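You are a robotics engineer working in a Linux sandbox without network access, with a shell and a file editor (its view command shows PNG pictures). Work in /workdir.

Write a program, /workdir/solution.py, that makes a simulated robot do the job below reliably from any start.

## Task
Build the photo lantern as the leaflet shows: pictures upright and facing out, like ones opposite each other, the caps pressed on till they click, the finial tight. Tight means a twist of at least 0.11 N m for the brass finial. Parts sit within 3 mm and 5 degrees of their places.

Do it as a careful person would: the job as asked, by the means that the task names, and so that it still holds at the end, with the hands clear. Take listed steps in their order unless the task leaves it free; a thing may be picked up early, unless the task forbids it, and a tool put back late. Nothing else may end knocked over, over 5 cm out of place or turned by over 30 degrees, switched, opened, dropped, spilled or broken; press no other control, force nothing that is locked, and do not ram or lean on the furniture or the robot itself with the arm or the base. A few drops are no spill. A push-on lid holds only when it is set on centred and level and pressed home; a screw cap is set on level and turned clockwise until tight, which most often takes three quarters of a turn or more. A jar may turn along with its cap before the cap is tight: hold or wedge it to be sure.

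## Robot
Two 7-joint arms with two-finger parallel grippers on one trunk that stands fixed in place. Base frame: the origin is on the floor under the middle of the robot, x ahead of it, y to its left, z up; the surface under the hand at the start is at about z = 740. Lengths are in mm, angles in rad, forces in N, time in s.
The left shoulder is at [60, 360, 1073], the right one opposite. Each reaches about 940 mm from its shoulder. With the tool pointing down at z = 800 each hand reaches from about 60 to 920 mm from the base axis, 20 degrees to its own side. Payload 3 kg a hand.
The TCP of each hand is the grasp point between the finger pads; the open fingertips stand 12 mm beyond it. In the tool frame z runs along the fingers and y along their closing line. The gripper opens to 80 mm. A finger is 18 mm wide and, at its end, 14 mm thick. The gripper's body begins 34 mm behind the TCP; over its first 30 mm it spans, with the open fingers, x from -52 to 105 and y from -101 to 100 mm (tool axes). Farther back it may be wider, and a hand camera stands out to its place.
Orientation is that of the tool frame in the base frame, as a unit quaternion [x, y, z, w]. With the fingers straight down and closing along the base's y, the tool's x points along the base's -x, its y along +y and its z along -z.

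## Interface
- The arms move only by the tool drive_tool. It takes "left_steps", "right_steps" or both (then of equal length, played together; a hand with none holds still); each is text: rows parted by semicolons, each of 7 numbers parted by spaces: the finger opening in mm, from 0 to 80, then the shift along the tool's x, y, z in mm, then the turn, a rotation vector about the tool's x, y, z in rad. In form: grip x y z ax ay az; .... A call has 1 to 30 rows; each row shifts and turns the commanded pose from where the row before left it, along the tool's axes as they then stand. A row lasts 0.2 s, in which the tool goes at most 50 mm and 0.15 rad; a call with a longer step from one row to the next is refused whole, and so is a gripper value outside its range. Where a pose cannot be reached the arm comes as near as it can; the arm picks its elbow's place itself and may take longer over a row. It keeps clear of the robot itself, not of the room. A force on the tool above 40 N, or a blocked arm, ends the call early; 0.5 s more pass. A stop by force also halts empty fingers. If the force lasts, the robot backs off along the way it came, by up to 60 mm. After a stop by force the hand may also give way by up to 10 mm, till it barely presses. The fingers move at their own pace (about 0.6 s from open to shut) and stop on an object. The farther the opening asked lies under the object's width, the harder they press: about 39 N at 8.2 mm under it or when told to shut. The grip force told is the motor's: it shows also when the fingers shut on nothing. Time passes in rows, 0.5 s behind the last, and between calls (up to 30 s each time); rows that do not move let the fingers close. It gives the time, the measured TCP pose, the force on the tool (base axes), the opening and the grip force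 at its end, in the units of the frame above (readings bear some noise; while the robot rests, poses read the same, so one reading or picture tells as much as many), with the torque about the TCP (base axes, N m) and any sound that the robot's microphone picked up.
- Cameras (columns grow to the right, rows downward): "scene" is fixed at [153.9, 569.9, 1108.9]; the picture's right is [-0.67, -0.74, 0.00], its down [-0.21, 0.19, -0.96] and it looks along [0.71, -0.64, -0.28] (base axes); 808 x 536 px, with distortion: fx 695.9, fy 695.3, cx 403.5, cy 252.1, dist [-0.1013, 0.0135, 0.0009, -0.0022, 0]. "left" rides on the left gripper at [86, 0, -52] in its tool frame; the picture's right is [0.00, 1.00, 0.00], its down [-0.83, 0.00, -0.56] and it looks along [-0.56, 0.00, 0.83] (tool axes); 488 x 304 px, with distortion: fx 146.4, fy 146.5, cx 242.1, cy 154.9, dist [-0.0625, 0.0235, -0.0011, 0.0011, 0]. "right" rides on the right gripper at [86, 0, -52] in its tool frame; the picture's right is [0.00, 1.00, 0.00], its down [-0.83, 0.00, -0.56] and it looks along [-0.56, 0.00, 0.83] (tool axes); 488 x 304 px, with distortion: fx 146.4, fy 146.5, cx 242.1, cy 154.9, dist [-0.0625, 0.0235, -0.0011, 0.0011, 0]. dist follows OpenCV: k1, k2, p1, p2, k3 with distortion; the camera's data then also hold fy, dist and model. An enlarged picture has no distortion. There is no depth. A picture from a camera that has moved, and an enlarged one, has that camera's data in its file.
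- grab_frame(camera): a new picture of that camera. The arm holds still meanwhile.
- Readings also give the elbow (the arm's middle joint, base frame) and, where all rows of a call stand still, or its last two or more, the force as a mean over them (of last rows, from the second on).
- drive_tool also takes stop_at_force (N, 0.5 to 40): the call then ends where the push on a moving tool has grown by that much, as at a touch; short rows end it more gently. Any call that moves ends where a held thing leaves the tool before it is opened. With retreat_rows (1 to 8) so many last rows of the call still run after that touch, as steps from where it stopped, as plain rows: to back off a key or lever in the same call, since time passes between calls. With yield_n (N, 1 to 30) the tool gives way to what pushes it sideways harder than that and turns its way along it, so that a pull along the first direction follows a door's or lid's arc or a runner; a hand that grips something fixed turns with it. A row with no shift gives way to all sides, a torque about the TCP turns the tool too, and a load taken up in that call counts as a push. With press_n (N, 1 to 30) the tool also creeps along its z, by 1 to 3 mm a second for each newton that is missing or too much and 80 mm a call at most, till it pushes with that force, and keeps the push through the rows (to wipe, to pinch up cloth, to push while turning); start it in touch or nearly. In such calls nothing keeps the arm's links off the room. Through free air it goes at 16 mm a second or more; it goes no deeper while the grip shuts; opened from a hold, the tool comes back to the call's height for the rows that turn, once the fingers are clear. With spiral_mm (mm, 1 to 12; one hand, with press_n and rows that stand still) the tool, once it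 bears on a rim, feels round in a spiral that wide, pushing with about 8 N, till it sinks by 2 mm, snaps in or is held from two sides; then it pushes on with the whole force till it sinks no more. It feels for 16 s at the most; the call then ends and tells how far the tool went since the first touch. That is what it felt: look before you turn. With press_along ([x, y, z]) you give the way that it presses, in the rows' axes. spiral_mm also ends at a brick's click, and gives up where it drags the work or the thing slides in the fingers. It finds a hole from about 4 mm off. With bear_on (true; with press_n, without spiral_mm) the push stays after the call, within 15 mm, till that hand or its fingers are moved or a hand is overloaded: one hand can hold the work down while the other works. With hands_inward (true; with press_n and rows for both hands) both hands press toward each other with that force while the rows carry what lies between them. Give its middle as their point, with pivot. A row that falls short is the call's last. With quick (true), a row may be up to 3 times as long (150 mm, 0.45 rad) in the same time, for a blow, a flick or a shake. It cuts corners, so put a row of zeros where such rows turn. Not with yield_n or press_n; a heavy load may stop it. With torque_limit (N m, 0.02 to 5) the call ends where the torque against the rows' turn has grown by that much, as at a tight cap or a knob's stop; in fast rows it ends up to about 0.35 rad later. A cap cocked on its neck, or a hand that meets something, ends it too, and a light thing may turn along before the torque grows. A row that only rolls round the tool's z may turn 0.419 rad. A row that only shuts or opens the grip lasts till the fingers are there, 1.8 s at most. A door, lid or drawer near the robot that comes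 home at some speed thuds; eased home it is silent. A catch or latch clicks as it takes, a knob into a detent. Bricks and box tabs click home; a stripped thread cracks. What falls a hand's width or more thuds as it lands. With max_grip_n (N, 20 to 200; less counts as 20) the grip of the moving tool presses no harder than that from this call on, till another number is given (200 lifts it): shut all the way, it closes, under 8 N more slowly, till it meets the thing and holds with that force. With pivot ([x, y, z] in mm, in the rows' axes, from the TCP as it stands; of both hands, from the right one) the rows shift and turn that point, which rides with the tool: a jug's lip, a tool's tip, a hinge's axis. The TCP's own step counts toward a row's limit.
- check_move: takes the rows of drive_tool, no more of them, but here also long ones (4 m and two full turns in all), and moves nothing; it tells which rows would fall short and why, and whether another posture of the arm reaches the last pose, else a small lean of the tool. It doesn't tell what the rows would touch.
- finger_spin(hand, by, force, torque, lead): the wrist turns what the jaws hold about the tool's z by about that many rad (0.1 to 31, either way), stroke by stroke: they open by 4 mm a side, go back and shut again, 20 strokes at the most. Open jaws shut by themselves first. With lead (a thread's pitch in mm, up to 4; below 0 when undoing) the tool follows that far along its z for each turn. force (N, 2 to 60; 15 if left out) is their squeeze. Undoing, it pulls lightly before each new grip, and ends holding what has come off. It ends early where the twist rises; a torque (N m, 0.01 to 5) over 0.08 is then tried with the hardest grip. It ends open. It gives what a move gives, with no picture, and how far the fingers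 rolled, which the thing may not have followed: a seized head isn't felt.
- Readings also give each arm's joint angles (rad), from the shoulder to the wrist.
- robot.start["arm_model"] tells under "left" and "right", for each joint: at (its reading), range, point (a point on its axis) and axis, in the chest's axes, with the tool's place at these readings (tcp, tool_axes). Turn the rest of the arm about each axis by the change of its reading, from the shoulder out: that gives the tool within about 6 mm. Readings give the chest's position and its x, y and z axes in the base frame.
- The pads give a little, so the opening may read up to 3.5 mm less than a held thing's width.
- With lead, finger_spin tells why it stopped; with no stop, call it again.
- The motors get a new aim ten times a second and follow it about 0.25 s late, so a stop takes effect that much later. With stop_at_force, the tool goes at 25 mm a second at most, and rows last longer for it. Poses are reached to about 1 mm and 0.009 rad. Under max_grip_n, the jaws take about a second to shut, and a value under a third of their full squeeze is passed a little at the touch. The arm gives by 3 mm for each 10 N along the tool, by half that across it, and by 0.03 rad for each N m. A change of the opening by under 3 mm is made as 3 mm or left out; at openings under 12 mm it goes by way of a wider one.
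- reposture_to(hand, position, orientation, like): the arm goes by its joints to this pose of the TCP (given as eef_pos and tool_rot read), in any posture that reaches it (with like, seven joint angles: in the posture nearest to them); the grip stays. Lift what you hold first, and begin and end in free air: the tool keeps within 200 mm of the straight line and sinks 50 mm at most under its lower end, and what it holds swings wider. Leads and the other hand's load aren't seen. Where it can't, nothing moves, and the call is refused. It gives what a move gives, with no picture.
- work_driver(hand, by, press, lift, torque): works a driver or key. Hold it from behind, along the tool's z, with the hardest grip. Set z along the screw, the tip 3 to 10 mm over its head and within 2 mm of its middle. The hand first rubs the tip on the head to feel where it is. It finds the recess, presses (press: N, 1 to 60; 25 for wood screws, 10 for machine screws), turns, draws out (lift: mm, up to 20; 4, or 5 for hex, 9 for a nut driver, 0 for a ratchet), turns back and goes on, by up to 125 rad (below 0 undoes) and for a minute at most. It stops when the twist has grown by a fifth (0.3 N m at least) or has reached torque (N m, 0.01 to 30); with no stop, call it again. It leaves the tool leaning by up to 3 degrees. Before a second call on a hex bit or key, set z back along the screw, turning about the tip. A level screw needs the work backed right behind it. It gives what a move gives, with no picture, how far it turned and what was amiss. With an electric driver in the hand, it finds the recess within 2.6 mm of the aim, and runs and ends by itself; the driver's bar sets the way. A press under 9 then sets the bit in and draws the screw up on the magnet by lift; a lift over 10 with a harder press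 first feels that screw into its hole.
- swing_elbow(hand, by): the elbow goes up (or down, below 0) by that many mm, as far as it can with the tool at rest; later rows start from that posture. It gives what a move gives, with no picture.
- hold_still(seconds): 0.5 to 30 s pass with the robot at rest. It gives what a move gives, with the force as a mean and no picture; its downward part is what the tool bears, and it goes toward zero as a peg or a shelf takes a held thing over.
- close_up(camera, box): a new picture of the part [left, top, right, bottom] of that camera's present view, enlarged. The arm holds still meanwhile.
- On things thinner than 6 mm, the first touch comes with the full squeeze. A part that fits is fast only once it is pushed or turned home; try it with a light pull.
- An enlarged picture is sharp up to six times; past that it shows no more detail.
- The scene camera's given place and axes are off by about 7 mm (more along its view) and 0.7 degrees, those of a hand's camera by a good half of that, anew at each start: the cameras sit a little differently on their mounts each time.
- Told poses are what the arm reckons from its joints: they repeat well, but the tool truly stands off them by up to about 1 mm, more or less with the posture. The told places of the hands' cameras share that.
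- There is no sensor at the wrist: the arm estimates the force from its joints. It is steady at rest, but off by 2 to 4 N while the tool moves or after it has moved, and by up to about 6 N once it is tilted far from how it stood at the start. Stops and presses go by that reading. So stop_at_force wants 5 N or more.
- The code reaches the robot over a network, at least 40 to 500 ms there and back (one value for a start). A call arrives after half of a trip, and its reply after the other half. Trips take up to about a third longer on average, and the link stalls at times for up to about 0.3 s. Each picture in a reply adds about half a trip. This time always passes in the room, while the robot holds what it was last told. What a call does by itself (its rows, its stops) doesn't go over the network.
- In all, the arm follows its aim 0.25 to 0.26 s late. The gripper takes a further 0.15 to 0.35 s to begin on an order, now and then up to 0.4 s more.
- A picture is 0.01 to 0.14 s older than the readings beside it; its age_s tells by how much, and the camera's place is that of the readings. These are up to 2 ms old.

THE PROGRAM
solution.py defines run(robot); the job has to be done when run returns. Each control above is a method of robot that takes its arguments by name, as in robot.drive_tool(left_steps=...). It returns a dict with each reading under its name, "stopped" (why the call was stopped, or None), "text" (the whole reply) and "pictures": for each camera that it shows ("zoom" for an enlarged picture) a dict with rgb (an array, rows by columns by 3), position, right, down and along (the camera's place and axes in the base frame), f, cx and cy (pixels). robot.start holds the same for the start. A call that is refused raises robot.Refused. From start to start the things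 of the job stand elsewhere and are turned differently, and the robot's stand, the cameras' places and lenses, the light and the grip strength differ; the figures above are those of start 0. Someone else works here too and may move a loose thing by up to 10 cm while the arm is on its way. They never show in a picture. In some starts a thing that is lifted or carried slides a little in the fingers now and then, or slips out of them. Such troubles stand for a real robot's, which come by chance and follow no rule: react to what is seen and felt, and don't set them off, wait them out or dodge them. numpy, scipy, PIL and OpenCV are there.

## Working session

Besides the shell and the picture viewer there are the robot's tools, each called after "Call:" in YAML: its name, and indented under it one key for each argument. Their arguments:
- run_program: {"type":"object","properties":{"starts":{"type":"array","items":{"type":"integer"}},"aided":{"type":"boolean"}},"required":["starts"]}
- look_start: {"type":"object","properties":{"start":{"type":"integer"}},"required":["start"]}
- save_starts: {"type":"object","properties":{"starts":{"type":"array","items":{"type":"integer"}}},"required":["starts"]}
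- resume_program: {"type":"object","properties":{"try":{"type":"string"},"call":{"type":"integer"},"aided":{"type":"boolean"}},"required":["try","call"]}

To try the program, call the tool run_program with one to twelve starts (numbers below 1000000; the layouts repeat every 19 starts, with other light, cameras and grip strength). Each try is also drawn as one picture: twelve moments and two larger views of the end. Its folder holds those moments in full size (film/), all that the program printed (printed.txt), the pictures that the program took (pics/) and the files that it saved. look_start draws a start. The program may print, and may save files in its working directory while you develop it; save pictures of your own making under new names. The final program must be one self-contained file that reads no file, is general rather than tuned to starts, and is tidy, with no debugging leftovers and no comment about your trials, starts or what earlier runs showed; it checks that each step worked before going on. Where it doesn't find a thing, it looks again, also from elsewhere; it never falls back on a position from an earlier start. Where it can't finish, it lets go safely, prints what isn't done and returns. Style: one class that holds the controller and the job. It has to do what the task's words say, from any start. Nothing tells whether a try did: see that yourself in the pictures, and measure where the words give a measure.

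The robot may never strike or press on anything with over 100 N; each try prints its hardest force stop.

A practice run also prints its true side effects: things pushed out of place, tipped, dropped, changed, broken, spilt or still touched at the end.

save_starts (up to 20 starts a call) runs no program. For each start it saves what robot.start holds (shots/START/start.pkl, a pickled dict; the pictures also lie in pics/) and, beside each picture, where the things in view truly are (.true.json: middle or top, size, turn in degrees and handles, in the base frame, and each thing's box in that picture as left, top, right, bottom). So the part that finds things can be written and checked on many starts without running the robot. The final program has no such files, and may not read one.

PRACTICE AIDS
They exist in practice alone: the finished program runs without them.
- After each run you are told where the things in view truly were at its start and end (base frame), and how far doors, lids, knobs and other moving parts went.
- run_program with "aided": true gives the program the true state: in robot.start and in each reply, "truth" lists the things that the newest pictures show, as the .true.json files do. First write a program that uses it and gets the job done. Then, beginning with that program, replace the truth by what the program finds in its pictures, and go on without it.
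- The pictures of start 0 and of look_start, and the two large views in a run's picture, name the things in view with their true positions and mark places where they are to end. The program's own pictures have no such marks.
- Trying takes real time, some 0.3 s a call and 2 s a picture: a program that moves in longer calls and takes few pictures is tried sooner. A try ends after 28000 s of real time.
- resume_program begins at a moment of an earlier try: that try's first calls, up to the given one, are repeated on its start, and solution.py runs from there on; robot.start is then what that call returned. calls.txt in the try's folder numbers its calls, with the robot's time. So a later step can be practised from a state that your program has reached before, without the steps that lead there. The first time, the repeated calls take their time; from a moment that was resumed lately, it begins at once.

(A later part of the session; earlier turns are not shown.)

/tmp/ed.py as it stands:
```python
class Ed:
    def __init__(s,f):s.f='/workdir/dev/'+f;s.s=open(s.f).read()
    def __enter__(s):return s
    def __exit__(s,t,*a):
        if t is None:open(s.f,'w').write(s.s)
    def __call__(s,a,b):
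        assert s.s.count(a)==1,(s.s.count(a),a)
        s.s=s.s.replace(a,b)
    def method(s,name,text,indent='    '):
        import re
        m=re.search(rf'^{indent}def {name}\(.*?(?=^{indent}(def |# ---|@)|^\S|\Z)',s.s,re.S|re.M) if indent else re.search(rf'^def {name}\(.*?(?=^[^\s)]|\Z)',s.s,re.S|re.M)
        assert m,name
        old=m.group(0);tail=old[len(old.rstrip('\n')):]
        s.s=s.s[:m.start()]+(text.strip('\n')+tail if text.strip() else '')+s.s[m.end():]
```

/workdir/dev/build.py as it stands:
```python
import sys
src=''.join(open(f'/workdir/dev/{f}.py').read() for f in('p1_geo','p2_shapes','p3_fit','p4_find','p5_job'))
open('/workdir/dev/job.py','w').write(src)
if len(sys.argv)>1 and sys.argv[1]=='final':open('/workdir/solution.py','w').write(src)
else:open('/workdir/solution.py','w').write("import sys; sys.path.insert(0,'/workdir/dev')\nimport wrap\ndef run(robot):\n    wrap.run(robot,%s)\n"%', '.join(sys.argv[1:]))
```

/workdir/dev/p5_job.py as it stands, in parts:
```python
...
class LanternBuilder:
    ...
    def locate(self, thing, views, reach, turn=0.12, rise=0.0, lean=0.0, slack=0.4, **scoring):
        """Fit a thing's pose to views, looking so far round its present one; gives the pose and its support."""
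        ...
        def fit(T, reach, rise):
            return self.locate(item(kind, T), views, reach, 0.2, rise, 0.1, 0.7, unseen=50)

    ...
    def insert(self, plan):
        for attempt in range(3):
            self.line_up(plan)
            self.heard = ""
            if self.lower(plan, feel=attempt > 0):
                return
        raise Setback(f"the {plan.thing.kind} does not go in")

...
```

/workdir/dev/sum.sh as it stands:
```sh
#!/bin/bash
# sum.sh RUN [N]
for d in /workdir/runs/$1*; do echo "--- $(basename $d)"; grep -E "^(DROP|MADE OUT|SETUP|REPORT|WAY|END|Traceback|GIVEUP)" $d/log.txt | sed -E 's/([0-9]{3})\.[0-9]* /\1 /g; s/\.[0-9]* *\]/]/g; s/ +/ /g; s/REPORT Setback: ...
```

View /tmp/a.png

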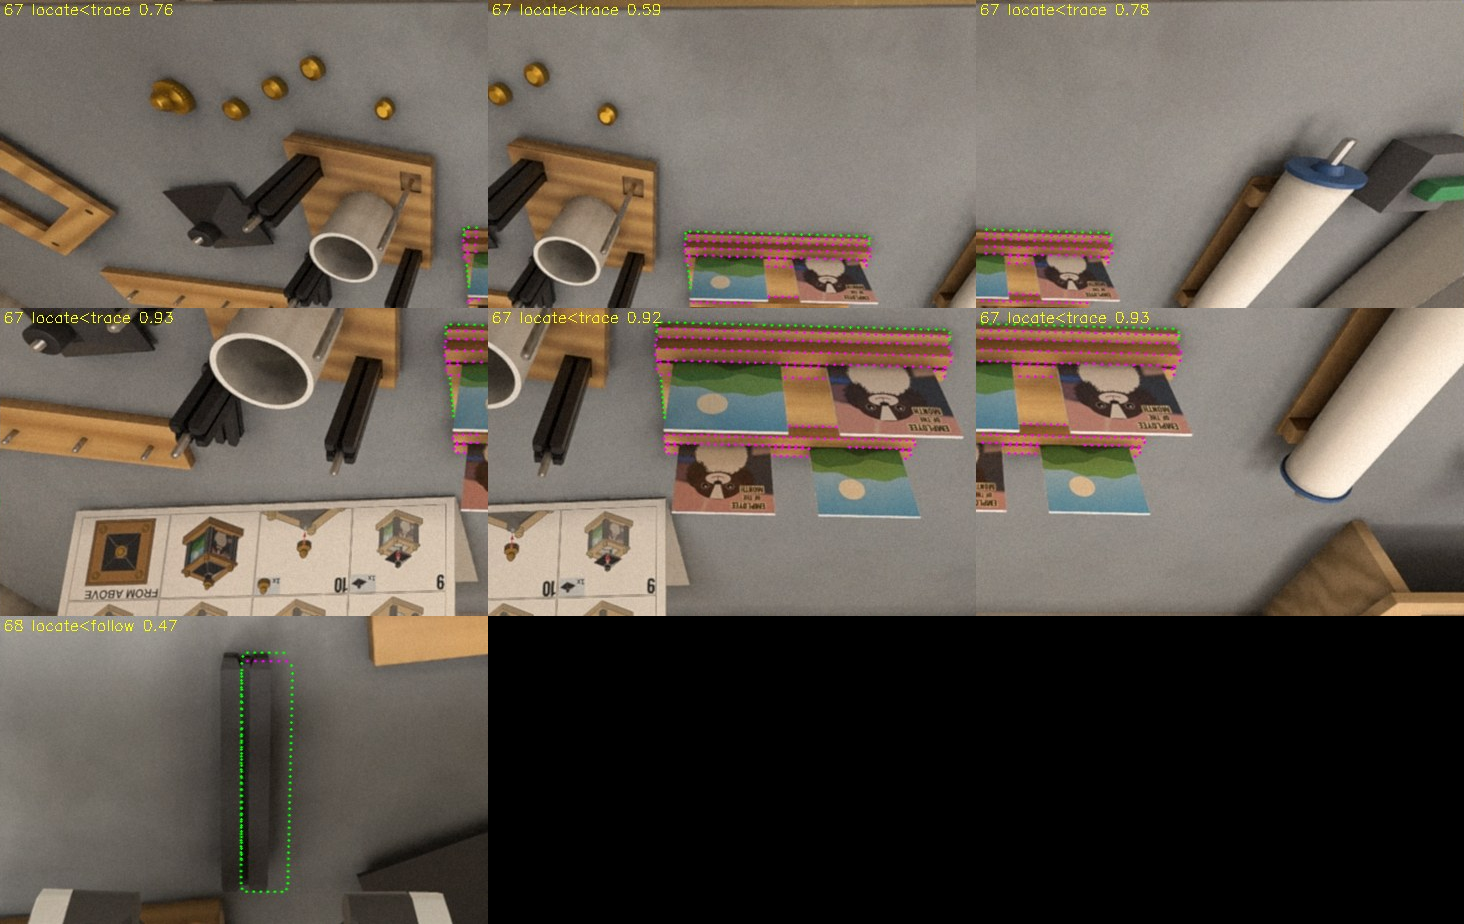

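```bash
cd /workdir/dev && cat > /tmp/e1.py <<'E'
import sys;sys.path.insert(0,'/tmp')
from ed import Ed
with Ed('p5_job.py') as e:
    e('''        if support is None:
            return before
        if support < 0.5:
''','''        if support is None:
            return before
        if support < 0.6:
            T, support = max((T, support), self.locate(thing, views, 2, 0.03, slack=0.7), key=lambda fit: fit[1])
        if support < 0.5:
''')
E
python3 /tmp/e1.py; cat > /tmp/x.drops <<'E'
{120:([('post',1,.5),('dog',0,.3),('hills',1,.8),('cap',0,.5)],None),
 121:([('tube',0,.6),('dog',1,.6),('hills',0,.5),('finial',0,.6)],None),
 122:([('light',0,.7),('dog',0,.8),('hills',1,.4),('roof',0,.6)],None),
 123:([('post',2,.7),('dog',1,.2),('hills',0,.9),('frame',0,.6)],None),
 124:([('post',0,.4),('dog',0,.55),('hills',1,.65),('cap',2,.85)],None),
 125:([('tube',0,.85),('dog',1,.9),('hills',0,.15),('cap',1,.3)],None),
 126:([('post',3,.9),('dog',0,.7),('hills',1,.95),('roof',0,.4)],None),
 127:([('post',1,.2),('dog',1,.45),('hills',0,.7),('finial',0,.9)],None),
 0:([],None)}
E
python3 build.py "None,0,'/tmp/x.drops'"
```

```text
(no output)
```

Call:
run_program:
  starts: [120,121,122,123,124,125,126,127]

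```text
start 120: the program ran to its end; ended at 2153 s after 1439 calls; force stops 1, the hardest at 46 N; side effects: ln cap2 is still touched; picture: runs/043_start120/film.png
truly, at the start (base frame, mm): lantern base middle [707.0, 35.0, 804.0], turned -97.0 degrees; battery tea light middle [680.0, 176.0, 760.0], turned -168.0 degrees; diffuser tube middle [671.0, 267.0, 775.0], turned -169.0 degrees; top frame middle [680.0, -286.0, 752.0], turned -99.0 degrees; lantern roof middle [721.0, -162.0, 766.0], turned -84.0 degrees; corner post middle [827.0, -78.0, 798.0], turned -84.0 degrees; dog picture pane middle [742.0, 308.0, 791.0], turned -89.0 degrees; corner post middle [833.0, -134.0, 798.0], turned -84.0 degrees; hills picture pane middle [745.0, 196.0, 791.0], turned -89.0 degrees; corner post middle [839.0, -190.0, 798.0], turned -84.0 degrees; dog picture pane middle [835.0, 198.0, 791.0], turned -89.0 degrees; corner post middle [845.0, -245.0, 798.0], turned -84.0 degrees; hills picture pane middle [832.0, 310.0, 791.0], turned -89.0 degrees; push cap middle [591.0, 82.0, 747.0], turned 161.0 degrees; push cap middle [596.0, 47.0, 747.0], turned 152.0 degrees; push cap middle [579.0, 4.0, 747.0], turned 161.0 degrees
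truly, at the end (base frame, mm): lantern base middle [674.0, 14.0, 804.0], turned -119.0 degrees; battery tea light middle [675.0, 13.0, 784.0], turned 28.0 degrees; diffuser tube middle [675.0, 14.0, 799.0], turned 101.0 degrees; top frame middle [675.0, 14.0, 855.0], turned -119.0 degrees; lantern roof middle [715.0, -161.0, 766.0], turned -84.0 degrees; corner post middle [735.0, 31.0, 805.0], turned -117.0 degrees; dog picture pane middle [724.0, -12.0, 807.0], turned -102.0 degrees; corner post middle [613.0, -4.0, 805.0], turned -30.0 degrees; hills picture pane middle [654.0, -27.0, 807.0], turned -29.0 degrees; corner post middle [657.0, 75.0, 805.0], turned -31.0 degrees; dog picture pane middle [635.0, 36.0, 807.0], turned -119.0 degrees; corner post middle [765.0, -204.0, 749.0], turned 93.0 degrees; hills picture pane middle [697.0, 53.0, 807.0], turned 151.0 degrees; push cap middle [657.0, 75.0, 867.0], turned -169.0 degrees; push cap middle [613.0, -3.0, 867.0], turned 73.0 degrees; push cap middle [617.0, -197.0, 933.0], turned -101.0 degrees
gave up post
gave up cap
gave up roof
gave up finial
The lantern is built.

start 121: the program ran to its end; ended at 2173 s after 1495 calls; force stops 1, the hardest at 45 N; side effects: none; picture: runs/043_start121/film.png
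truly, at the start (base frame, mm): lantern base middle [757.0, 31.0, 804.0], turned -109.0 degrees; battery tea light middle [637.0, 172.0, 760.0], turned 172.0 degrees; diffuser tube middle [626.0, 250.0, 775.0], turned -159.0 degrees; top frame middle [676.0, -264.0, 752.0], turned -92.0 degrees; lantern roof middle [734.0, -139.0, 766.0], turned -59.0 degrees; corner post middle [843.0, -149.0, 798.0], turned -93.0 degrees; dog picture pane middle [749.0, 326.0, 791.0], turned -80.0 degrees; corner post middle [840.0, -205.0, 798.0], turned -93.0 degrees; hills picture pane middle [770.0, 216.0, 791.0], turned -80.0 degrees; corner post middle [838.0, -261.0, 798.0], turned -93.0 degrees; dog picture pane middle [858.0, 232.0, 791.0], turned -80.0 degrees; corner post middle [835.0, -317.0, 798.0], turned -93.0 degrees; hills picture pane middle [838.0, 343.0, 791.0], turned -80.0 degrees; push cap middle [643.0, 106.0, 747.0], turned -171.0 degrees; push cap middle [602.0, 57.0, 747.0], turned 172.0 degrees; push cap middle [624.0, -15.0, 747.0], turned -172.0 degrees
truly, at the end (base frame, mm): lantern base middle [687.0, 21.0, 804.0], turned -90.0 degrees; battery tea light middle [688.0, 22.0, 784.0], turned -135.0 degrees; diffuser tube middle [688.0, 21.0, 799.0], turned -70.0 degrees; top frame middle [687.0, 21.0, 855.0], turned -91.0 degrees; lantern roof middle [687.0, 21.0, 878.0], turned -89.0 degrees; corner post middle [731.0, 67.0, 805.0], turned -88.0 degrees; dog picture pane middle [732.0, 22.0, 807.0], turned 90.0 degrees; corner post middle [732.0, -24.0, 805.0], turned -89.0 degrees; hills picture pane middle [688.0, -25.0, 807.0], turned 1.0 degrees; corner post middle [641.0, 66.0, 805.0], turned -89.0 degrees; dog picture pane middle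 [642.0, 20.0, 807.0], turned -90.0 degrees; corner post middle [642.0, -24.0, 805.0], turned 0.0 degrees; hills picture pane middle [690.0, 149.0, 741.0], turned -101.0 degrees; push cap middle [732.0, -23.0, 867.0], turned 130.0 degrees; push cap middle [641.0, 66.0, 867.0], turned 113.0 degrees; push cap middle [731.0, 67.0, 867.0], turned 81.0 degrees
gave up hills
The lantern is built.

start 122: the program ran to its end; ended at 2447 s after 1688 calls; force stops 0; side effects: none; picture: runs/043_start122/film.png
truly, at the start (base frame, mm): lantern base middle [753.0, 26.0, 804.0], turned -61.0 degrees; battery tea light middle [618.0, 186.0, 760.0], turned 171.0 degrees; diffuser tube middle [669.0, 280.0, 775.0], turned 166.0 degrees; top frame middle [685.0, -317.0, 752.0], turned -81.0 degrees; lantern roof middle [778.0, -159.0, 766.0], turned -92.0 degrees; corner post middle [908.0, -116.0, 798.0], turned -93.0 degrees; dog picture pane middle [746.0, 306.0, 791.0], turned -89.0 degrees; corner post middle [905.0, -172.0, 798.0], turned -93.0 degrees; hills picture pane middle [749.0, 194.0, 791.0], turned -89.0 degrees; corner post middle [902.0, -228.0, 798.0], turned -93.0 degrees; dog picture pane middle [839.0, 196.0, 791.0], turned -89.0 degrees; corner post middle [899.0, -284.0, 798.0], turned -93.0 degrees; hills picture pane middle [836.0, 308.0, 791.0], turned -89.0 degrees; push cap middle [615.0, 116.0, 747.0], turned 177.0 degrees; push cap middle [625.0, 45.0, 747.0], turned 152.0 degrees; push cap middle [600.0, -16.0, 747.0], turned -160.0 degrees
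truly, at the end (base frame, mm): lantern base middle [745.0, -12.0, 804.0], turned -46.0 degrees; battery tea light middle [746.0, -13.0, 783.0], turned -52.0 degrees; diffuser tube middle [746.0, -12.0, 799.0], turned 149.0 degrees; top frame middle [746.0, -11.0, 855.0], turned -136.0 degrees; lantern roof middle [962.0, -206.0, 762.0], turned 80.0 degrees; corner post middle [809.0, -13.0, 805.0], turned -46.0 degrees; dog picture pane middle [779.0, 19.0, 807.0], turned 134.0 degrees; corner post middle [744.0, -76.0, 805.0], turned -46.0 degrees; hills picture pane middle [777.0, -44.0, 807.0], turned 44.0 degrees; corner post middle [747.0, 52.0, 805.0], turned -47.0 degrees; dog picture pane middle [714.0, -43.0, 807.0], turned -47.0 degrees; corner post middle [682.0, -10.0, 805.0], turned -47.0 degrees; hills picture pane middle [715.0, 22.0, 807.0], turned -136.0 degrees; push cap middle [747.0, 52.0, 867.0], turned 176.0 degrees; push cap middle [682.0, -10.0, 867.0], turned 166.0 degrees; push cap middle [744.0, -75.0, 867.0], turned -161.0 degrees
gave up roof
gave up finial
The lantern is built.

start 123: the program ran to its end; ended at 4096 s after 2630 calls; force stops 0; side effects: none; picture: runs/043_start123/film.png
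truly, at the start (base frame, mm): lantern base middle [714.0, 14.0, 804.0], turned -75.0 degrees; battery tea light middle [700.0, 131.0, 760.0], turned 168.0 degrees; diffuser tube middle [676.0, 290.0, 775.0], turned 159.0 degrees; top frame middle [714.0, -313.0, 752.0], turned -77.0 degrees; lantern roof middle [723.0, -135.0, 766.0], turned -106.0 degrees; corner post middle [860.0, -112.0, 798.0], turned -90.0 degrees; dog picture pane middle [764.0, 341.0, 791.0], turned -93.0 degrees; corner post middle [860.0, -168.0, 798.0], turned -90.0 degrees; hills picture pane middle [757.0, 229.0, 791.0], turned -93.0 degrees; corner post middle [860.0, -224.0, 798.0], turned -90.0 degrees; dog picture pane middle [847.0, 224.0, 791.0], turned -93.0 degrees; corner post middle [860.0, -280.0, 798.0], turned -90.0 degrees; hills picture pane middle [853.0, 336.0, 791.0], turned -93.0 degrees; push cap middle [599.0, 117.0, 747.0], turned 158.0 degrees; push cap middle [594.0, 26.0, 747.0], turned -172.0 degrees; push cap middle [594.0, 80.0, 747.0], turned -168.0 degrees
truly, at the end (base frame, mm): lantern base middle [728.0, 51.0, 804.0], turned -68.0 degrees; battery tea light middle [729.0, 50.0, 784.0], turned -170.0 degrees; diffuser tube middle [728.0, 52.0, 799.0], turned 122.0 degrees; top frame middle [732.0, -133.0, 757.0], turned -103.0 degrees; lantern roof middle [732.0, -133.0, 766.0], turned -103.0 degrees; corner post middle [670.0, 76.0, 805.0], turned -66.0 degrees; dog picture pane middle [771.0, 68.0, 807.0], turned 112.0 degrees; corner post middle [704.0, -7.0, 805.0], turned -68.0 degrees; hills picture pane middle [729.0, 32.0, 852.0], turned -44.0 degrees; corner post middle [787.0, 26.0, 805.0], turned -72.0 degrees; dog picture pane middle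 [686.0, 34.0, 807.0], turned -68.0 degrees; corner post middle [753.0, 110.0, 805.0], turned -69.0 degrees; hills picture pane middle [711.0, 93.0, 807.0], turned -158.0 degrees; push cap middle [753.0, 109.0, 867.0], turned 173.0 degrees; push cap middle [670.0, 76.0, 867.0], turned 135.0 degrees; push cap middle [787.0, 26.0, 867.0], turned -179.0 degrees
gave up hills
gave up frame
gave up roof
gave up finial
The lantern is built.

start 124: the program ran to its end; ended at 2946 s after 2033 calls; force stops 0; side effects: none; picture: runs/043_start124/film.png
truly, at the start (base frame, mm): lantern base middle [710.0, 24.0, 804.0], turned -75.0 degrees; battery tea light middle [631.0, 158.0, 760.0], turned 150.0 degrees; diffuser tube middle [647.0, 237.0, 775.0], turned 152.0 degrees; top frame middle [664.0, -265.0, 752.0], turned -72.0 degrees; lantern roof middle [707.0, -122.0, 766.0], turned -82.0 degrees; corner post middle [848.0, -137.0, 798.0], turned -97.0 degrees; dog picture pane middle [739.0, 309.0, 791.0], turned -90.0 degrees; corner post middle [841.0, -192.0, 798.0], turned -97.0 degrees; hills picture pane middle [740.0, 197.0, 791.0], turned -90.0 degrees; corner post middle [835.0, -248.0, 798.0], turned -97.0 degrees; dog picture pane middle [830.0, 198.0, 791.0], turned -90.0 degrees; corner post middle [828.0, -304.0, 798.0], turned -97.0 degrees; hills picture pane middle [829.0, 310.0, 791.0], turned -90.0 degrees; push cap middle [588.0, 96.0, 747.0], turned 179.0 degrees; push cap middle [596.0, 63.0, 747.0], turned 163.0 degrees; push cap middle [584.0, -5.0, 747.0], turned -158.0 degrees
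truly, at the end (base frame, mm): lantern base middle [699.0, 5.0, 804.0], turned -76.0 degrees; battery tea light middle [700.0, 5.0, 784.0], turned 134.0 degrees; diffuser tube middle [700.0, 5.0, 799.0], turned 106.0 degrees; top frame middle [699.0, 5.0, 855.0], turned -77.0 degrees; lantern roof middle [699.0, 5.0, 878.0], turned -77.0 degrees; corner post middle [666.0, -50.0, 805.0], turned -78.0 degrees; dog picture pane middle [779.0, 201.0, 763.0], turned 175.0 degrees; corner post middle [732.0, 60.0, 805.0], turned 103.0 degrees; hills picture pane middle [709.0, -39.0, 807.0], turned 14.0 degrees; corner post middle [753.0, -28.0, 805.0], turned -167.0 degrees; dog picture pane middle [655.0, -6.0, 807.0], turned -76.0 degrees; corner post middle [644.0, 38.0, 805.0], turned -77.0 degrees; hills picture pane middle [688.0, 49.0, 807.0], turned -166.0 degrees; push cap middle [732.0, 59.0, 867.0], turned 179.0 degrees; push cap middle [644.0, 38.0, 867.0], turned 147.0 degrees; push cap middle [753.0, -28.0, 867.0], turned -158.0 degrees
gave up dog
gave up cap
The lantern is built.

start 125: the program ran to its end; ended at 2580 s after 1759 calls; force stops 0; side effects: ln candle broken; picture: runs/043_start125/film.png
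truly, at the start (base frame, mm): lantern base middle [720.0, 21.0, 804.0], turned -108.0 degrees; battery tea light middle [676.0, 150.0, 760.0], turned -154.0 degrees; diffuser tube middle [615.0, 251.0, 775.0], turned -164.0 degrees; top frame middle [690.0, -321.0, 752.0], turned -63.0 degrees; lantern roof middle [723.0, -132.0, 766.0], turned -85.0 degrees; corner post middle [863.0, -152.0, 798.0], turned -101.0 degrees; dog picture pane middle [764.0, 296.0, 791.0], turned -92.0 degrees; corner post middle [853.0, -207.0, 798.0], turned -101.0 degrees; hills picture pane middle [760.0, 184.0, 791.0], turned -92.0 degrees; corner post middle [842.0, -262.0, 798.0], turned -101.0 degrees; dog picture pane middle [850.0, 181.0, 791.0], turned -92.0 degrees; corner post middle [831.0, -317.0, 798.0], turned -101.0 degrees; hills picture pane middle [854.0, 293.0, 791.0], turned -92.0 degrees; push cap middle [615.0, 79.0, 747.0], turned -174.0 degrees; push cap middle [586.0, 30.0, 747.0], turned 167.0 degrees; push cap middle [599.0, -8.0, 747.0], turned -175.0 degrees
truly, at the end (base frame, mm): lantern base middle [720.0, 22.0, 804.0], turned -108.0 degrees; battery tea light middle [676.0, 150.0, 760.0], turned -154.0 degrees; diffuser tube middle [729.0, 12.0, 804.0], turned 123.0 degrees; top frame middle [720.0, 21.0, 855.0], turned -18.0 degrees; lantern roof middle [720.0, 21.0, 878.0], turned -107.0 degrees; corner post middle [777.0, 51.0, 805.0], turned -107.0 degrees; dog picture pane middle [764.0, 7.0, 807.0], turned 72.0 degrees; corner post middle [663.0, -7.0, 805.0], turned -19.0 degrees; hills picture pane middle [735.0, 65.0, 807.0], turned 162.0 degrees; corner post middle [692.0, 79.0, 805.0], turned -110.0 degrees; dog picture pane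 middle [696.0, 31.0, 804.0], turned -130.0 degrees; corner post middle [749.0, -35.0, 805.0], turned -110.0 degrees; hills picture pane middle [707.0, -22.0, 807.0], turned -18.0 degrees; push cap middle [777.0, 50.0, 867.0], turned -162.0 degrees; push cap middle [692.0, 78.0, 867.0], turned 118.0 degrees; push cap middle [663.0, -7.0, 867.0], turned -141.0 degrees
gave up light
gave up dog
The lantern is built.

start 126: the program ran to its end; ended at 1409 s after 1031 calls; force stops 0; side effects: none; picture: runs/043_start126/film.png
truly, at the start (base frame, mm): lantern base middle [762.0, 5.0, 804.0], turned -74.0 degrees; battery tea light middle [648.0, 155.0, 760.0], turned -162.0 degrees; diffuser tube middle [648.0, 264.0, 775.0], turned 175.0 degrees; top frame middle [692.0, -301.0, 752.0], turned -89.0 degrees; lantern roof middle [741.0, -159.0, 766.0], turned -86.0 degrees; corner post middle [838.0, -150.0, 798.0], turned -93.0 degrees; dog picture pane middle [733.0, 291.0, 791.0], turned -82.0 degrees; corner post middle [836.0, -206.0, 798.0], turned -93.0 degrees; hills picture pane middle [748.0, 180.0, 791.0], turned -82.0 degrees; corner post middle [833.0, -262.0, 798.0], turned -93.0 degrees; dog picture pane middle [837.0, 192.0, 791.0], turned -82.0 degrees; corner post middle [831.0, -318.0, 798.0], turned -93.0 degrees; hills picture pane middle [822.0, 303.0, 791.0], turned -82.0 degrees; push cap middle [581.0, 91.0, 747.0], turned 175.0 degrees; push cap middle [618.0, 72.0, 747.0], turned 161.0 degrees; push cap middle [624.0, -13.0, 747.0], turned -147.0 degrees
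truly, at the end (base frame, mm): lantern base middle [762.0, 5.0, 804.0], turned -74.0 degrees; battery tea light middle [762.0, 6.0, 784.0], turned 94.0 degrees; diffuser tube middle [763.0, 5.0, 799.0], turned 131.0 degrees; top frame middle [692.0, -301.0, 752.0], turned -89.0 degrees; lantern roof middle [741.0, -159.0, 766.0], turned -86.0 degrees; corner post middle [793.0, 60.0, 805.0], turned -75.0 degrees; dog picture pane middle [793.0, 136.0, 763.0], turned -175.0 degrees; corner post middle [731.0, -50.0, 805.0], turned -164.0 degrees; hills picture pane middle [746.0, 180.0, 791.0], turned -82.0 degrees; corner post middle [726.0, -2.0, 810.0], turned 2.0 degrees; dog picture pane middle [790.0, 186.0, 765.0], turned -83.0 degrees; corner post middle [817.0, -26.0, 805.0], turned 16.0 degrees; hills picture pane middle [819.0, 302.0, 791.0], turned -82.0 degrees; push cap middle [581.0, 91.0, 747.0], turned 175.0 degrees; push cap middle [618.0, 72.0, 747.0], turned 161.0 degrees; push cap middle [624.0, -13.0, 747.0], turned -147.0 degrees
gave up post
gave up dog
Not built in: 2 hills, 1 frame, 4 cap, 1 roof, 1 finial.

start 127: the program ran to its end; ended at 2401 s after 1619 calls; force stops 0; side effects: none; picture: runs/043_start127/film.png
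truly, at the start (base frame, mm): lantern base middle [708.0, 31.0, 804.0], turned -92.0 degrees; battery tea light middle [609.0, 181.0, 760.0], turned 166.0 degrees; diffuser tube middle [655.0, 266.0, 775.0], turned 161.0 degrees; top frame middle [717.0, -324.0, 752.0], turned -63.0 degrees; lantern roof middle [718.0, -104.0, 766.0], turned -76.0 degrees; corner post middle [846.0, -90.0, 798.0], turned -89.0 degrees; dog picture pane middle [743.0, 301.0, 791.0], turned -88.0 degrees; corner post middle [847.0, -146.0, 798.0], turned -89.0 degrees; hills picture pane middle [746.0, 189.0, 791.0], turned -88.0 degrees; corner post middle [848.0, -202.0, 798.0], turned -89.0 degrees; dog picture pane middle [836.0, 191.0, 791.0], turned -88.0 degrees; corner post middle [848.0, -258.0, 798.0], turned -89.0 degrees; hills picture pane middle [833.0, 303.0, 791.0], turned -88.0 degrees; push cap middle [670.0, 194.0, 747.0], turned 150.0 degrees; push cap middle [597.0, 100.0, 747.0], turned 141.0 degrees; push cap middle [583.0, 33.0, 747.0], turned 167.0 degrees
truly, at the end (base frame, mm): lantern base middle [677.0, 10.0, 804.0], turned -116.0 degrees; battery tea light middle [678.0, 10.0, 784.0], turned 125.0 degrees; diffuser tube middle [678.0, 9.0, 799.0], turned 90.0 degrees; top frame middle [678.0, 10.0, 855.0], turned -26.0 degrees; lantern roof middle [678.0, 9.0, 878.0], turned 64.0 degrees; corner post middle [738.0, 30.0, 805.0], turned -116.0 degrees; dog picture pane middle [718.0, -9.0, 807.0], turned 65.0 degrees; corner post middle [617.0, -11.0, 805.0], turned -26.0 degrees; hills picture pane middle [659.0, -31.0, 807.0], turned -26.0 degrees; corner post middle [657.0, 70.0, 805.0], turned -26.0 degrees; dog picture pane middle [888.0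, 302.0, 745.0], turned -93.0 degrees; corner post middle [698.0, -50.0, 805.0], turned -117.0 degrees; hills picture pane middle [698.0, 50.0, 807.0], turned 154.0 degrees; push cap middle [657.0, 70.0, 867.0], turned 138.0 degrees; push cap middle [738.0, 31.0, 867.0], turned 151.0 degrees; push cap middle [698.0, -50.0, 867.0], turned 172.0 degrees
gave up dog
gave up finial
The lantern is built.
```

```bash
cd /workdir/dev; ./sum.sh 043 60 | grep -vE "^SAW" | cut -c1-130
```

```text
--- 043_start120
DROP post 10 of 23
the post has slipped out. #211
SETUP none post
no grip reaches the post. #321
SETUP none post
no grip reaches the post. #347
SETUP none post
no grip reaches the post. #371
SETUP none post
no grip reaches the post. #395
GIVEUP post
DROP dog 14 of 49
the dog has slipped out. #423
SETUP dog left cost 39.9 yaw 19 tilt 1 at [759 299 776] > yaw 60 tilt 15 at [640 300 755] lean 90 None
SETUP dog left cost 6.7 yaw -120 tilt -50 at [625 273 756] > yaw 2 tilt 40 at [818 198 823] lean 90 rack
DROP hills 18 of 25
the hills has slipped out. #716
SETUP none hills
WAY base [-25. 0. 0]
SETUP none hills
WAY base [-25. 0. 0]
SETUP hills left cost 44.3 yaw -174 tilt -10 at [816 57.76 755] > yaw 60 tilt -10 at [648 294 755] lean 90 None
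SETUP hills left cost 6.3 yaw -119 tilt -50 at [631 263 756] > yaw 2 tilt 40 at [814 310 807] lean 90 rack
DROP cap 5 of 13
the cap has slipped out. #1089
the hand does not get down to the cap. #1160
the cap is not fast. #1233
SETUP cap right cost 57.1 yaw -19 tilt 30 at [576 5. 760 ] > yaw 90 tilt 30 at [ 620 -180 759] lean 0 None
stopped on the way: stopped in row 24 (right hand): the arm was blocked; the commanded pose is now the measured one. #1290
stopped on the way: the arm touched something. #1291
stopped on the way: stopped in row 9 (right hand): the arm was blocked (forearm on something outside); the commanded pose is now t
stopped on the way: stopped in row 11 (right hand): the arm was blocked (forearm on something outside); the commanded pose is now 
GIVEUP cap
stopped on the way: the arm touched something. #1329
stopped on the way: stopped in row 11 (right hand): the arm was blocked (forearm on something outside); the commanded pose is now 
stopped on the way: the arm touched something. #1348
stopped on the way: stopped in row 12 (right hand): the arm was blocked (forearm on something outside); the commanded pose is now 
GIVEUP roof
stopped on the way: stopped in row 12 (right hand): the arm was blocked; the commanded pose is now the measured one. #1385
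stopped on the way: stopped in row 12 (right hand): the arm was blocked (forearm on something outside); the commanded pose is now 
stopped on the way: stopped in row 13 (right hand): the arm was blocked (forearm on something outside); the commanded pose is now 
stopped on the way: stopped in row 13 (right hand): the arm was blocked (forearm on something outside); the commanded pose is now 
GIVEUP finial
--- 043_start121
the light is not where it was. #86
DROP tube 6 of 12
the tube has slipped out. #153
WAY base [-34.64 20. 0]
DROP dog 5 of 11
the dog has slipped out. #458
SETUP none dog
SETUP push dog left at [734 144 813] yaw -90 tilt 10 by [19.46 4.61 0]
SETUP none dog
WAY base [-22.5 -38.97 0]
SETUP none dog
WAY base [-12.5 -21.65 0]
SETUP dog left cost 44.0 yaw -24 tilt 21 at [875 126 759] > yaw 60 tilt 25 at [676 308 756 ] lean 90 None
SETUP dog left cost 6.5 yaw -122 tilt -50 at [649 265 756] > yaw 15 tilt 40 at [856 236 807] lean 90 rack
DROP hills 7 of 16
the hills has slipped out. #792
SETUP hills left cost 12.8 yaw -189 tilt -35 at [654 155 756] > yaw 10 tilt 55 at [885 244 823] lean 90 rack
the rack is not where it was. #917
the hills had to be set down. #940
SETUP hills left cost 12.5 yaw -190 tilt -35 at [655 155 756] > yaw 11 tilt 55 at [888 244 823] lean 90 rack
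the rack is not where it was. #990
the hills had to be set down. #1011
GIVEUP hills
SETUP cap left cost 54.9 yaw 10 tilt 30 at [621 -15.31 760] > yaw -60 tilt 30 at [660 260 759] lean 0 None
the hand does not get down to the cap. #1173
SETUP cap left cost 64.9 yaw 6 tilt 30 at [620 -15.19 760] > yaw -60 tilt 30 at [660 260 759] lean 0 None
SETUP cap left cost 53.8 yaw -84 tilt 30 at [640 89.17 756 ] > yaw -150 tilt 30 at [660 260 755] lean 90 None
SETUP cap left cost 11.5 yaw -0 tilt 30 at [658 261 755] > yaw 60 tilt -55 at [660 260 755] lean 4 None
DROP finial 5 of 11
the finial has slipped out. #1397
WAY cap [-11. 19.05 0]
REPORT The lantern is built. #1495
END real 2806 cpu 491
--- 043_start122
DROP light 6 of 11
the light has slipped out. #89
DROP dog 31 of 41
the dog has slipped out. #348
SETUP none dog
WAY base [ 7.81 -44.32 0]
SETUP none dog
SETUP push dog right at [695 63.02 768] yaw 150 tilt -50 by [-10.12 17.25 0]
SETUP none dog
SETUP push dog right at [695 62.76 767 ] yaw 150 tilt -50 by [-10.07 17.28 0]
SETUP dog left cost 41.5 yaw -37 tilt 4 at [650 134 763] > yaw 60 tilt 5 at [611 265 755 ] lean 90 None
the hand does not get down to the dog. #596
SETUP none dog
SETUP push dog right at [695 63.11 768] yaw 150 tilt -50 by [-10.1 17.26 0]
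SETUP dog left cost 14.8 yaw -217 tilt -35 at [638 143 768] > yaw 2 tilt 50 at [820 196 824] lean 85 rack
the fingers missed the dog. #677
SETUP dog left cost 41.5 yaw -45 tilt 25 at [658 142 757] > yaw 60 tilt 25 at [611 265 757] lean 90 None
SETUP dog left cost 6.7 yaw -122 tilt -50 at [602 250 757] > yaw 2 tilt 40 at [821 195 824] lean 90 rack
DROP hills 4 of 13
the hills has slipped out. #894
SETUP hills left cost 6.9 yaw -187 tilt -37 at [762 238 780] > yaw 2 tilt 40 at [822 307 808] lean 77 rack
DROP roof 5 of 11
the roof has slipped out. #1258
SETUP none roof
SETUP push roof right at [ 876 -298 820] yaw -0 tilt 30 by [52.5 16.38 0]
SETUP none roof
SETUP push roof right at [ 898 -301 804] yaw 15 tilt 30 by [16.27 11.63 0]
SETUP none roof
SETUP push roof right at [ 915 -296 805] yaw 30 tilt 40 by [13.97 14.31 0]
SETUP none roof
SETUP push roof right at [ 930 -286 804] yaw 15 tilt 50 by [ 9.35 17.68 0]
SETUP none roof
SETUP push roof right at [ 941 -274 807 ] yaw 15 tilt 50 by [ 6.45 18.93 0]
SETUP none roof
no grip reaches the roof. #1423
SETUP none roof
no grip reaches the roof. #1445
SETUP none roof
no grip reaches the roof. #1469
--- 043_start123
DROP post 5 of 10
the post has slipped out. #254
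SETUP none post
WAY base [ 7.81 44.32 0]
SETUP post left cost 48.9 yaw -160 tilt 0 at [670 -87.64 752] > yaw -60 tilt 0 at [620 220 753] lean 90 None
SETUP post left cost 9.7 yaw -60 tilt 30 at [607 241 756] > yaw -120 tilt -60 at [620 220 812] lean 0 None
the post has slipped out. #414
SETUP post left cost 7.8 yaw -30 tilt 30 at [654 190 756] > yaw -120 tilt -60 at [620 220 812] lean 180 None
SETUP post left cost 4.1 yaw -18 tilt 5 at [623 225 812] > yaw 60 tilt 5 at [620 220 812] lean 180 None
the post has slipped out. #481
SETUP post left cost 7.8 yaw -109 tilt 30 at [610 184 755] > yaw -120 tilt -60 at [620 220 812] lean 0 None
the post has slipped out. #559
DROP dog 2 of 12
the dog has slipped out. #698
SETUP dog left cost 37.7 yaw -3 tilt 1 at [800 226 776] > yaw 60 tilt 0 at [660 340 754] lean 90 None
the hand does not get down to the dog. #750
SETUP dog left cost 40.3 yaw -3 tilt 1 at [817 222 776] > yaw 60 tilt 0 at [628 294 754] lean 90 None
SETUP dog left cost 7.0 yaw -120 tilt -50 at [611 266 757] > yaw -3 tilt 40 at [747 341 808] lean 90 rack
DROP hills 27 of 33
the hills has slipped out. #929
the hills is not in the lantern. #951
no hills stands ready to be taken. #1247
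no hills stands ready to be taken. #1382
--- 043_start124
DROP post 3 of 10
the post has slipped out. #171
SETUP post right cost 54.0 yaw 204 tilt -30 at [ 895 -182 756] > yaw 180 tilt -30 at [640 140 757] lean 80 None
SETUP post right cost 8.0 yaw -0 tilt 30 at [615 139 756] > yaw 90 tilt -60 at [ 740 -360 812] lean 0 None
DROP dog 23 of 45
the dog has slipped out. #427
SETUP none dog
WAY base [-12.5 -21.65 0]
SETUP none dog
no grip reaches the dog. #561
SETUP none dog
no grip reaches the dog. #589
SETUP none dog
no grip reaches the dog. #617
SETUP none dog
no grip reaches the dog. #643
GIVEUP dog
DROP hills 13 of 23
the hills has slipped out. #726
SETUP hills left cost 40.5 yaw -161 tilt -5 at [663 141 754] > yaw -120 tilt -5 at [620 280 754] lean 90 None
SETUP hills left cost 6.2 yaw -120 tilt -50 at [612 266 756] > yaw -0 tilt 40 at [811 308 808] lean 90 rack
the hills is not in the fingers as it should be. #868
the hills had to be set down. #891
SETUP hills left cost 6.2 yaw -120 tilt -50 at [611 264 756] > yaw 0 tilt 40 at [808 302 807] lean 90 rack
DROP cap 5 of 8
the cap has slipped out. #1145
the cap is not in the lantern. #1167
the cap is not where it was. #1198
SETUP cap right cost 47.7 yaw 21 tilt 20 at [615 -67.34 755] > yaw -60 tilt 20 at [ 720 -360 755] lean 87 None
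SETUP cap right cost 33.1 yaw 30 tilt -15 at [ 719 -360 754] > yaw 60 tilt -10 at [ 720 -360 755] lean 92 None
SETUP cap right cost 32.7 yaw 59 tilt -10 at [ 721 -359 754] > yaw 60 tilt -5 at [ 720 -360 754] lean 91 None
SETUP cap right cost 32.4 yaw 59 tilt -10 at [ 721 -358 754] > yaw 60 tilt -5 at [ 720 -360 754] lean 91 None
SETUP cap right cost 32.6 yaw 60 tilt -10 at [ 720 -359 754 ] > yaw 60 tilt -5 at [ 720 -360 754] lean 91 None
SETUP cap right cost 32.5 yaw 58 tilt -10 at [ 721 -358 754] > yaw 60 tilt -5 at [ 720 -360 754] lean 91 None
SETUP cap right cost 32.7 yaw 59 tilt -10 at [ 720 -359 753] > yaw 60 tilt -5 at [ 720 -360 754] lean 91 None
SETUP cap right cost 32.4 yaw 59 tilt -10 at [ 720 -359 754] > yaw 60 tilt -5 at [ 720 -360 754] lean 91 None
no cap stands ready to be taken. #1423
--- 043_start125
the fingers missed the light. #88
the light is not where it was. #121
the light is not where it was. #186
the light is not where it was. #218
GIVEUP light
DROP tube 7 of 11
the tube has slipped out. #245
DROP dog 8 of 11
the dog has slipped out. #572
the dog is not in the lantern. #596
no dog stands ready to be taken. #728
no dog stands ready to be taken. #848
GIVEUP dog
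DROP hills 4 of 31
the hills has slipped out. #875
SETUP hills left cost 42.1 yaw -95 tilt 4 at [714 343 766 ] > yaw 60 tilt 5 at [643 291 754] lean 90 None
the hand does not get down to the hills. #974
SETUP none hills
SETUP push hills left at [764 286 775] yaw -0 tilt -20 by [-50.28 22.29 0]
SETUP none hills
SETUP push hills left at [725 248 752] yaw 0 tilt -10 by [-7.19 18.66 0]
SETUP hills left cost 12.1 yaw 90 tilt -35 at [700 365 761] > yaw -1 tilt 55 at [832 293 824] lean 90 rack
the fingers missed the hills. #1079
SETUP none hills
SETUP push hills left at [762 380 752] yaw -45 tilt -10 by [-28.85 -19.82 0]
SETUP hills left cost 39.0 yaw -108 tilt -0 at [678 292 753] > yaw 60 tilt 0 at [668 354 753] lean 90 None
SETUP hills left cost 6.1 yaw -121 tilt -45 at [649 323 756] > yaw -3 tilt 45 at [838 292 808] lean 90 rack
the hills does not go in. #1307
--- 043_start126
DROP post 26 of 31
the post has slipped out. #283
the post is not in the lantern. #305
no post stands ready to be taken. #414
no post stands ready to be taken. #524
GIVEUP post
DROP dog 31 of 47
the dog has slipped out. #552
the dog does not go in. #672
the dog does not go in. #758
the dog does not go in. #844
GIVEUP dog
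the dog does not go in. #938
the dog does not go in. #1023
REPORT Not built in: 2 hills, 1 frame, 4 cap, 1 roof, 1 finial. #1031
END real 2067 cpu 333
--- 043_start127
DROP post 2 of 16
the post has slipped out. #206
SETUP post right cost 47.8 yaw 1 tilt 20 at [ 898 -257 757] > yaw 60 tilt 20 at [ 620 -220 756] lean 79 None
SETUP post right cost 7.2 yaw 60 tilt -40 at [ 633 -196 756] > yaw 90 tilt 50 at [ 620 -220 811] lean 180 None
SETUP post right cost 4.5 yaw 150 tilt 0 at [ 620 -214 812] > yaw 60 tilt 0 at [ 620 -220 811] lean 180 None
SETUP post right cost 4.5 yaw 120 tilt 0 at [ 620 -220 812] > yaw 60 tilt 0 at [ 620 -220 811] lean 180 None
the post has slipped out. #404
DROP dog 4 of 11
the dog has slipped out. #524
SETUP none dog
WAY base [-25. 0. 0]
SETUP none dog
WAY base [-25. 0. 0]
SETUP dog left cost 45.4 yaw 86 tilt -20 at [813 74.28 756] > yaw -120 tilt -20 at [603 251 756] lean 90 None
SETUP dog left cost 6.2 yaw -121 tilt -50 at [612 264 756] > yaw 2 tilt 40 at [815 303 807 ] lean 90 rack
SETUP none dog
no grip reaches the dog. #778
SETUP dog left cost 38.1 yaw -2 tilt 19 at [872 302 762] > yaw -105 tilt 25 at [624 296 756 ] lean 90 None
the dog is not where it was. #808
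SETUP dog left cost 38.3 yaw -2 tilt 19 at [889 301 760] > yaw -105 tilt 25 at [620 280 756] lean 90 None
the dog is not where it was. #840
GIVEUP dog
DROP hills 21 of 33
the hills has slipped out. #934
SETUP hills left cost 38.6 yaw -80 tilt 7 at [764 115 767] > yaw -105 tilt 0 at [624 356 753] lean 90 None
the hand does not get down to the hills. #1042
SETUP hills left cost 37.7 yaw -80 tilt 17 at [770 99.63 771] > yaw -105 tilt 10 at [620 340 755] lean 90 None
SETUP hills left cost 6.2 yaw -105 tilt -50 at [615 323 756] > yaw 1 tilt 40 at [812 303 807] lean 90 rack
DROP finial 8 of 11
the finial has slipped out. #1459
the finial is not in the lantern. #1484
SETUP finial right cost 17.2 yaw 74 tilt 30 at [ 634 -138 756] > yaw -60 tilt -55 at [ 660 -220 755] lean 32 None
the finial has slipped out. #1515
SETUP finial left cost 11.5 yaw -156 tilt -55 at [ 638 -170 756] > yaw -90 tilt 30 at [660 220 755] lean 11 None
```

```bash
cd /workdir/dev; grep -nE "^(STOCK|PLAN|====|REPORT|MADE)|follow|reach_for|grasp" ../runs/043_start125/log.txt | head -34 | cut -c1-250 | sed -E 's/STOCK.*(light\([^)]*\)).*/STOCK \1/'
```

```text
68:STOCK light(676,150,740,0|1.86)
70:==== light call 81 real 69 cpu 12
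71:PLAN light left cost 5.5 from [675.69 150.02 740.01] seat [ 0.  0. 24.] tilt 5 spot [ 0.    0.   21.24] yaw -30>-108 stretch 557 656 lean 0 (4.1s)
74:#83 t84.7 l travel<reach_for n13  p[676.4,150.0,898.2] F[0.6,-0.5,2.2] Mz-0.18 w51.9/0.0 q1.89,-0.17  
76:  fit15 locate<follow 1.00 l1.00/61 thing=[ 0.6   0.21  0.25 -0.   -0.   -0.  ]
77:#85 t86.7 l reach_for<grasp n6  p[675.9,150.6,801.9] F[0.8,-0.7,1.0] Mz-0.1 w51.9/0.0 q1.88,-0.18  
79:  fit16 locate<follow 1.00 l1.00/61 l1.00/69 thing=[-0.27  0.17  0.02 -0.   -0.    0.  ]
80:#87 t89.2 l reach_for<grasp n4 {'stop_at_force': 9} p[675.9,150.7,761.7] F[0.4,-0.6,2.0] Mz0.0 w51.9/0.0 q1.84,-0.18  
82:#88 t90.6 l set_grip<grasp<take n2  p[675.9,150.6,761.8] F[0.2,-0.6,2.3] Mz0.0 w32.3/44.8 q1.85,-0.18  
83:REPORT Setback: the fingers missed the light. | call 88
97:STOCK light(676,150,740,-0|1.50)
98:==== light call 106 real 98 cpu 18
110:MADE OUT light at [675.98 150.45 760.54] call 115 light [676.06 149.99 761.15] face [ 0.09 -1.    0.04] lean 2 head 73 sup 0.48 fit17 38s
111:PLAN light left cost 7.1 from [675.81 149.04 740.67] seat [ 0.  0. 24.] tilt -5 spot [ 0.    0.   21.24] yaw -205>-108 stretch 557 661 lean 2 (1.2s)
112:#116 t154.0 l travel<reach_for n26  p[675.5,150.0,900.0] F[0.5,1.3,0.4] Mz-0.37 w51.9/0.0 q1.87,-2.96  
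114:#117 t155.3 l raise_elbow<travel<reach_for<grasp<take n1 {'by': 100} p[675.6,150.0,900.2] F[0.1,0.4,0.7] Mz-0.25 w51.9/0.1 q1.89,-3.16  {'left hand out of reach, approached as far as the arm can': 'row 1'}
116:#118 t156.4 l raise_elbow<travel<reach_for n2  p[675.5,149.9,900.1] F[0.2,0.6,0.9] Mz-0.25 w51.9/0.1 q1.89,-3.15  
117:  fit18 locate<follow 0.53 l0.53/59 thing=[-0.71  0.49 -0.    0.    0.   -0.  ]
118:  fit19 locate<follow 0.53 l0.53/59 thing=[-0.7   0.48 -0.    0.    0.   -0.  ]
119:#120 t158.4 l reach_for<grasp n6  p[675.8,149.3,801.7] F[0.5,-1.0,1.3] Mz0.08 w51.9/0.0 q1.87,-3.12  
121:  fit20 locate<follow 0.48 l0.39/59 l0.56/72 thing=[ 0.23 -0.28 -0.05  0.    0.   -0.  ]
122:  fit21 locate<follow 0.48 l0.39/59 l0.56/72 thing=[ 0.23 -0.28 -0.05  0.    0.   -0.  ]
123:REPORT Setback: the light is not where it was. | call 121
136:STOCK light(676,150,740,0|1.42)
137:==== light call 138 real 176 cpu 49
149:MADE OUT light at [675.74 150.27 760.54] call 147 None 32s
170:MADE OUT light at [676.   150.   760.53] call 173 None 28s
182:MADE OUT light at [662.  158.  758.8] call 182 light [677.31 152.04 759.67] face [-0.03 -0.98  0.22] lean 13 head 69 sup 0.46 fit22 49s
183:PLAN light left cost 9.1 from [675.6  147.56 739.74] seat [ 0.  0. 24.] tilt 5 spot [ 0.    0.   21.24] yaw -17>-108 stretch 562 656 lean -13 (2.6s)
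184:#183 t313.4 l travel<reach_for n15  p[676.3,152.4,907.8] F[0.8,0.2,2.4] Mz-0.25 w51.9/0.1 q1.87,-0.16  
186:  fit23 locate<follow 0.53 l0.53/58 thing=[-0.59  0.8   0.01 -0.   -0.   -0.  ]
187:  fit24 locate<follow 0.57 l0.57/58 thing=[-0.51  0.71 -0.   -0.   -0.   -0.  ]
188:#185 t315.4 l reach_for<grasp n6  p[676.6,151.9,800.3] F[0.1,0.3,1.8] Mz-0.18 w51.9/0.1 q1.85,-0.20  
190:  fit25 locate<follow 0.41 l0.55/58 l0.29/68 thing=[ 0.29 -0.52 -0.04  0.   -0.   -0.  ]
```

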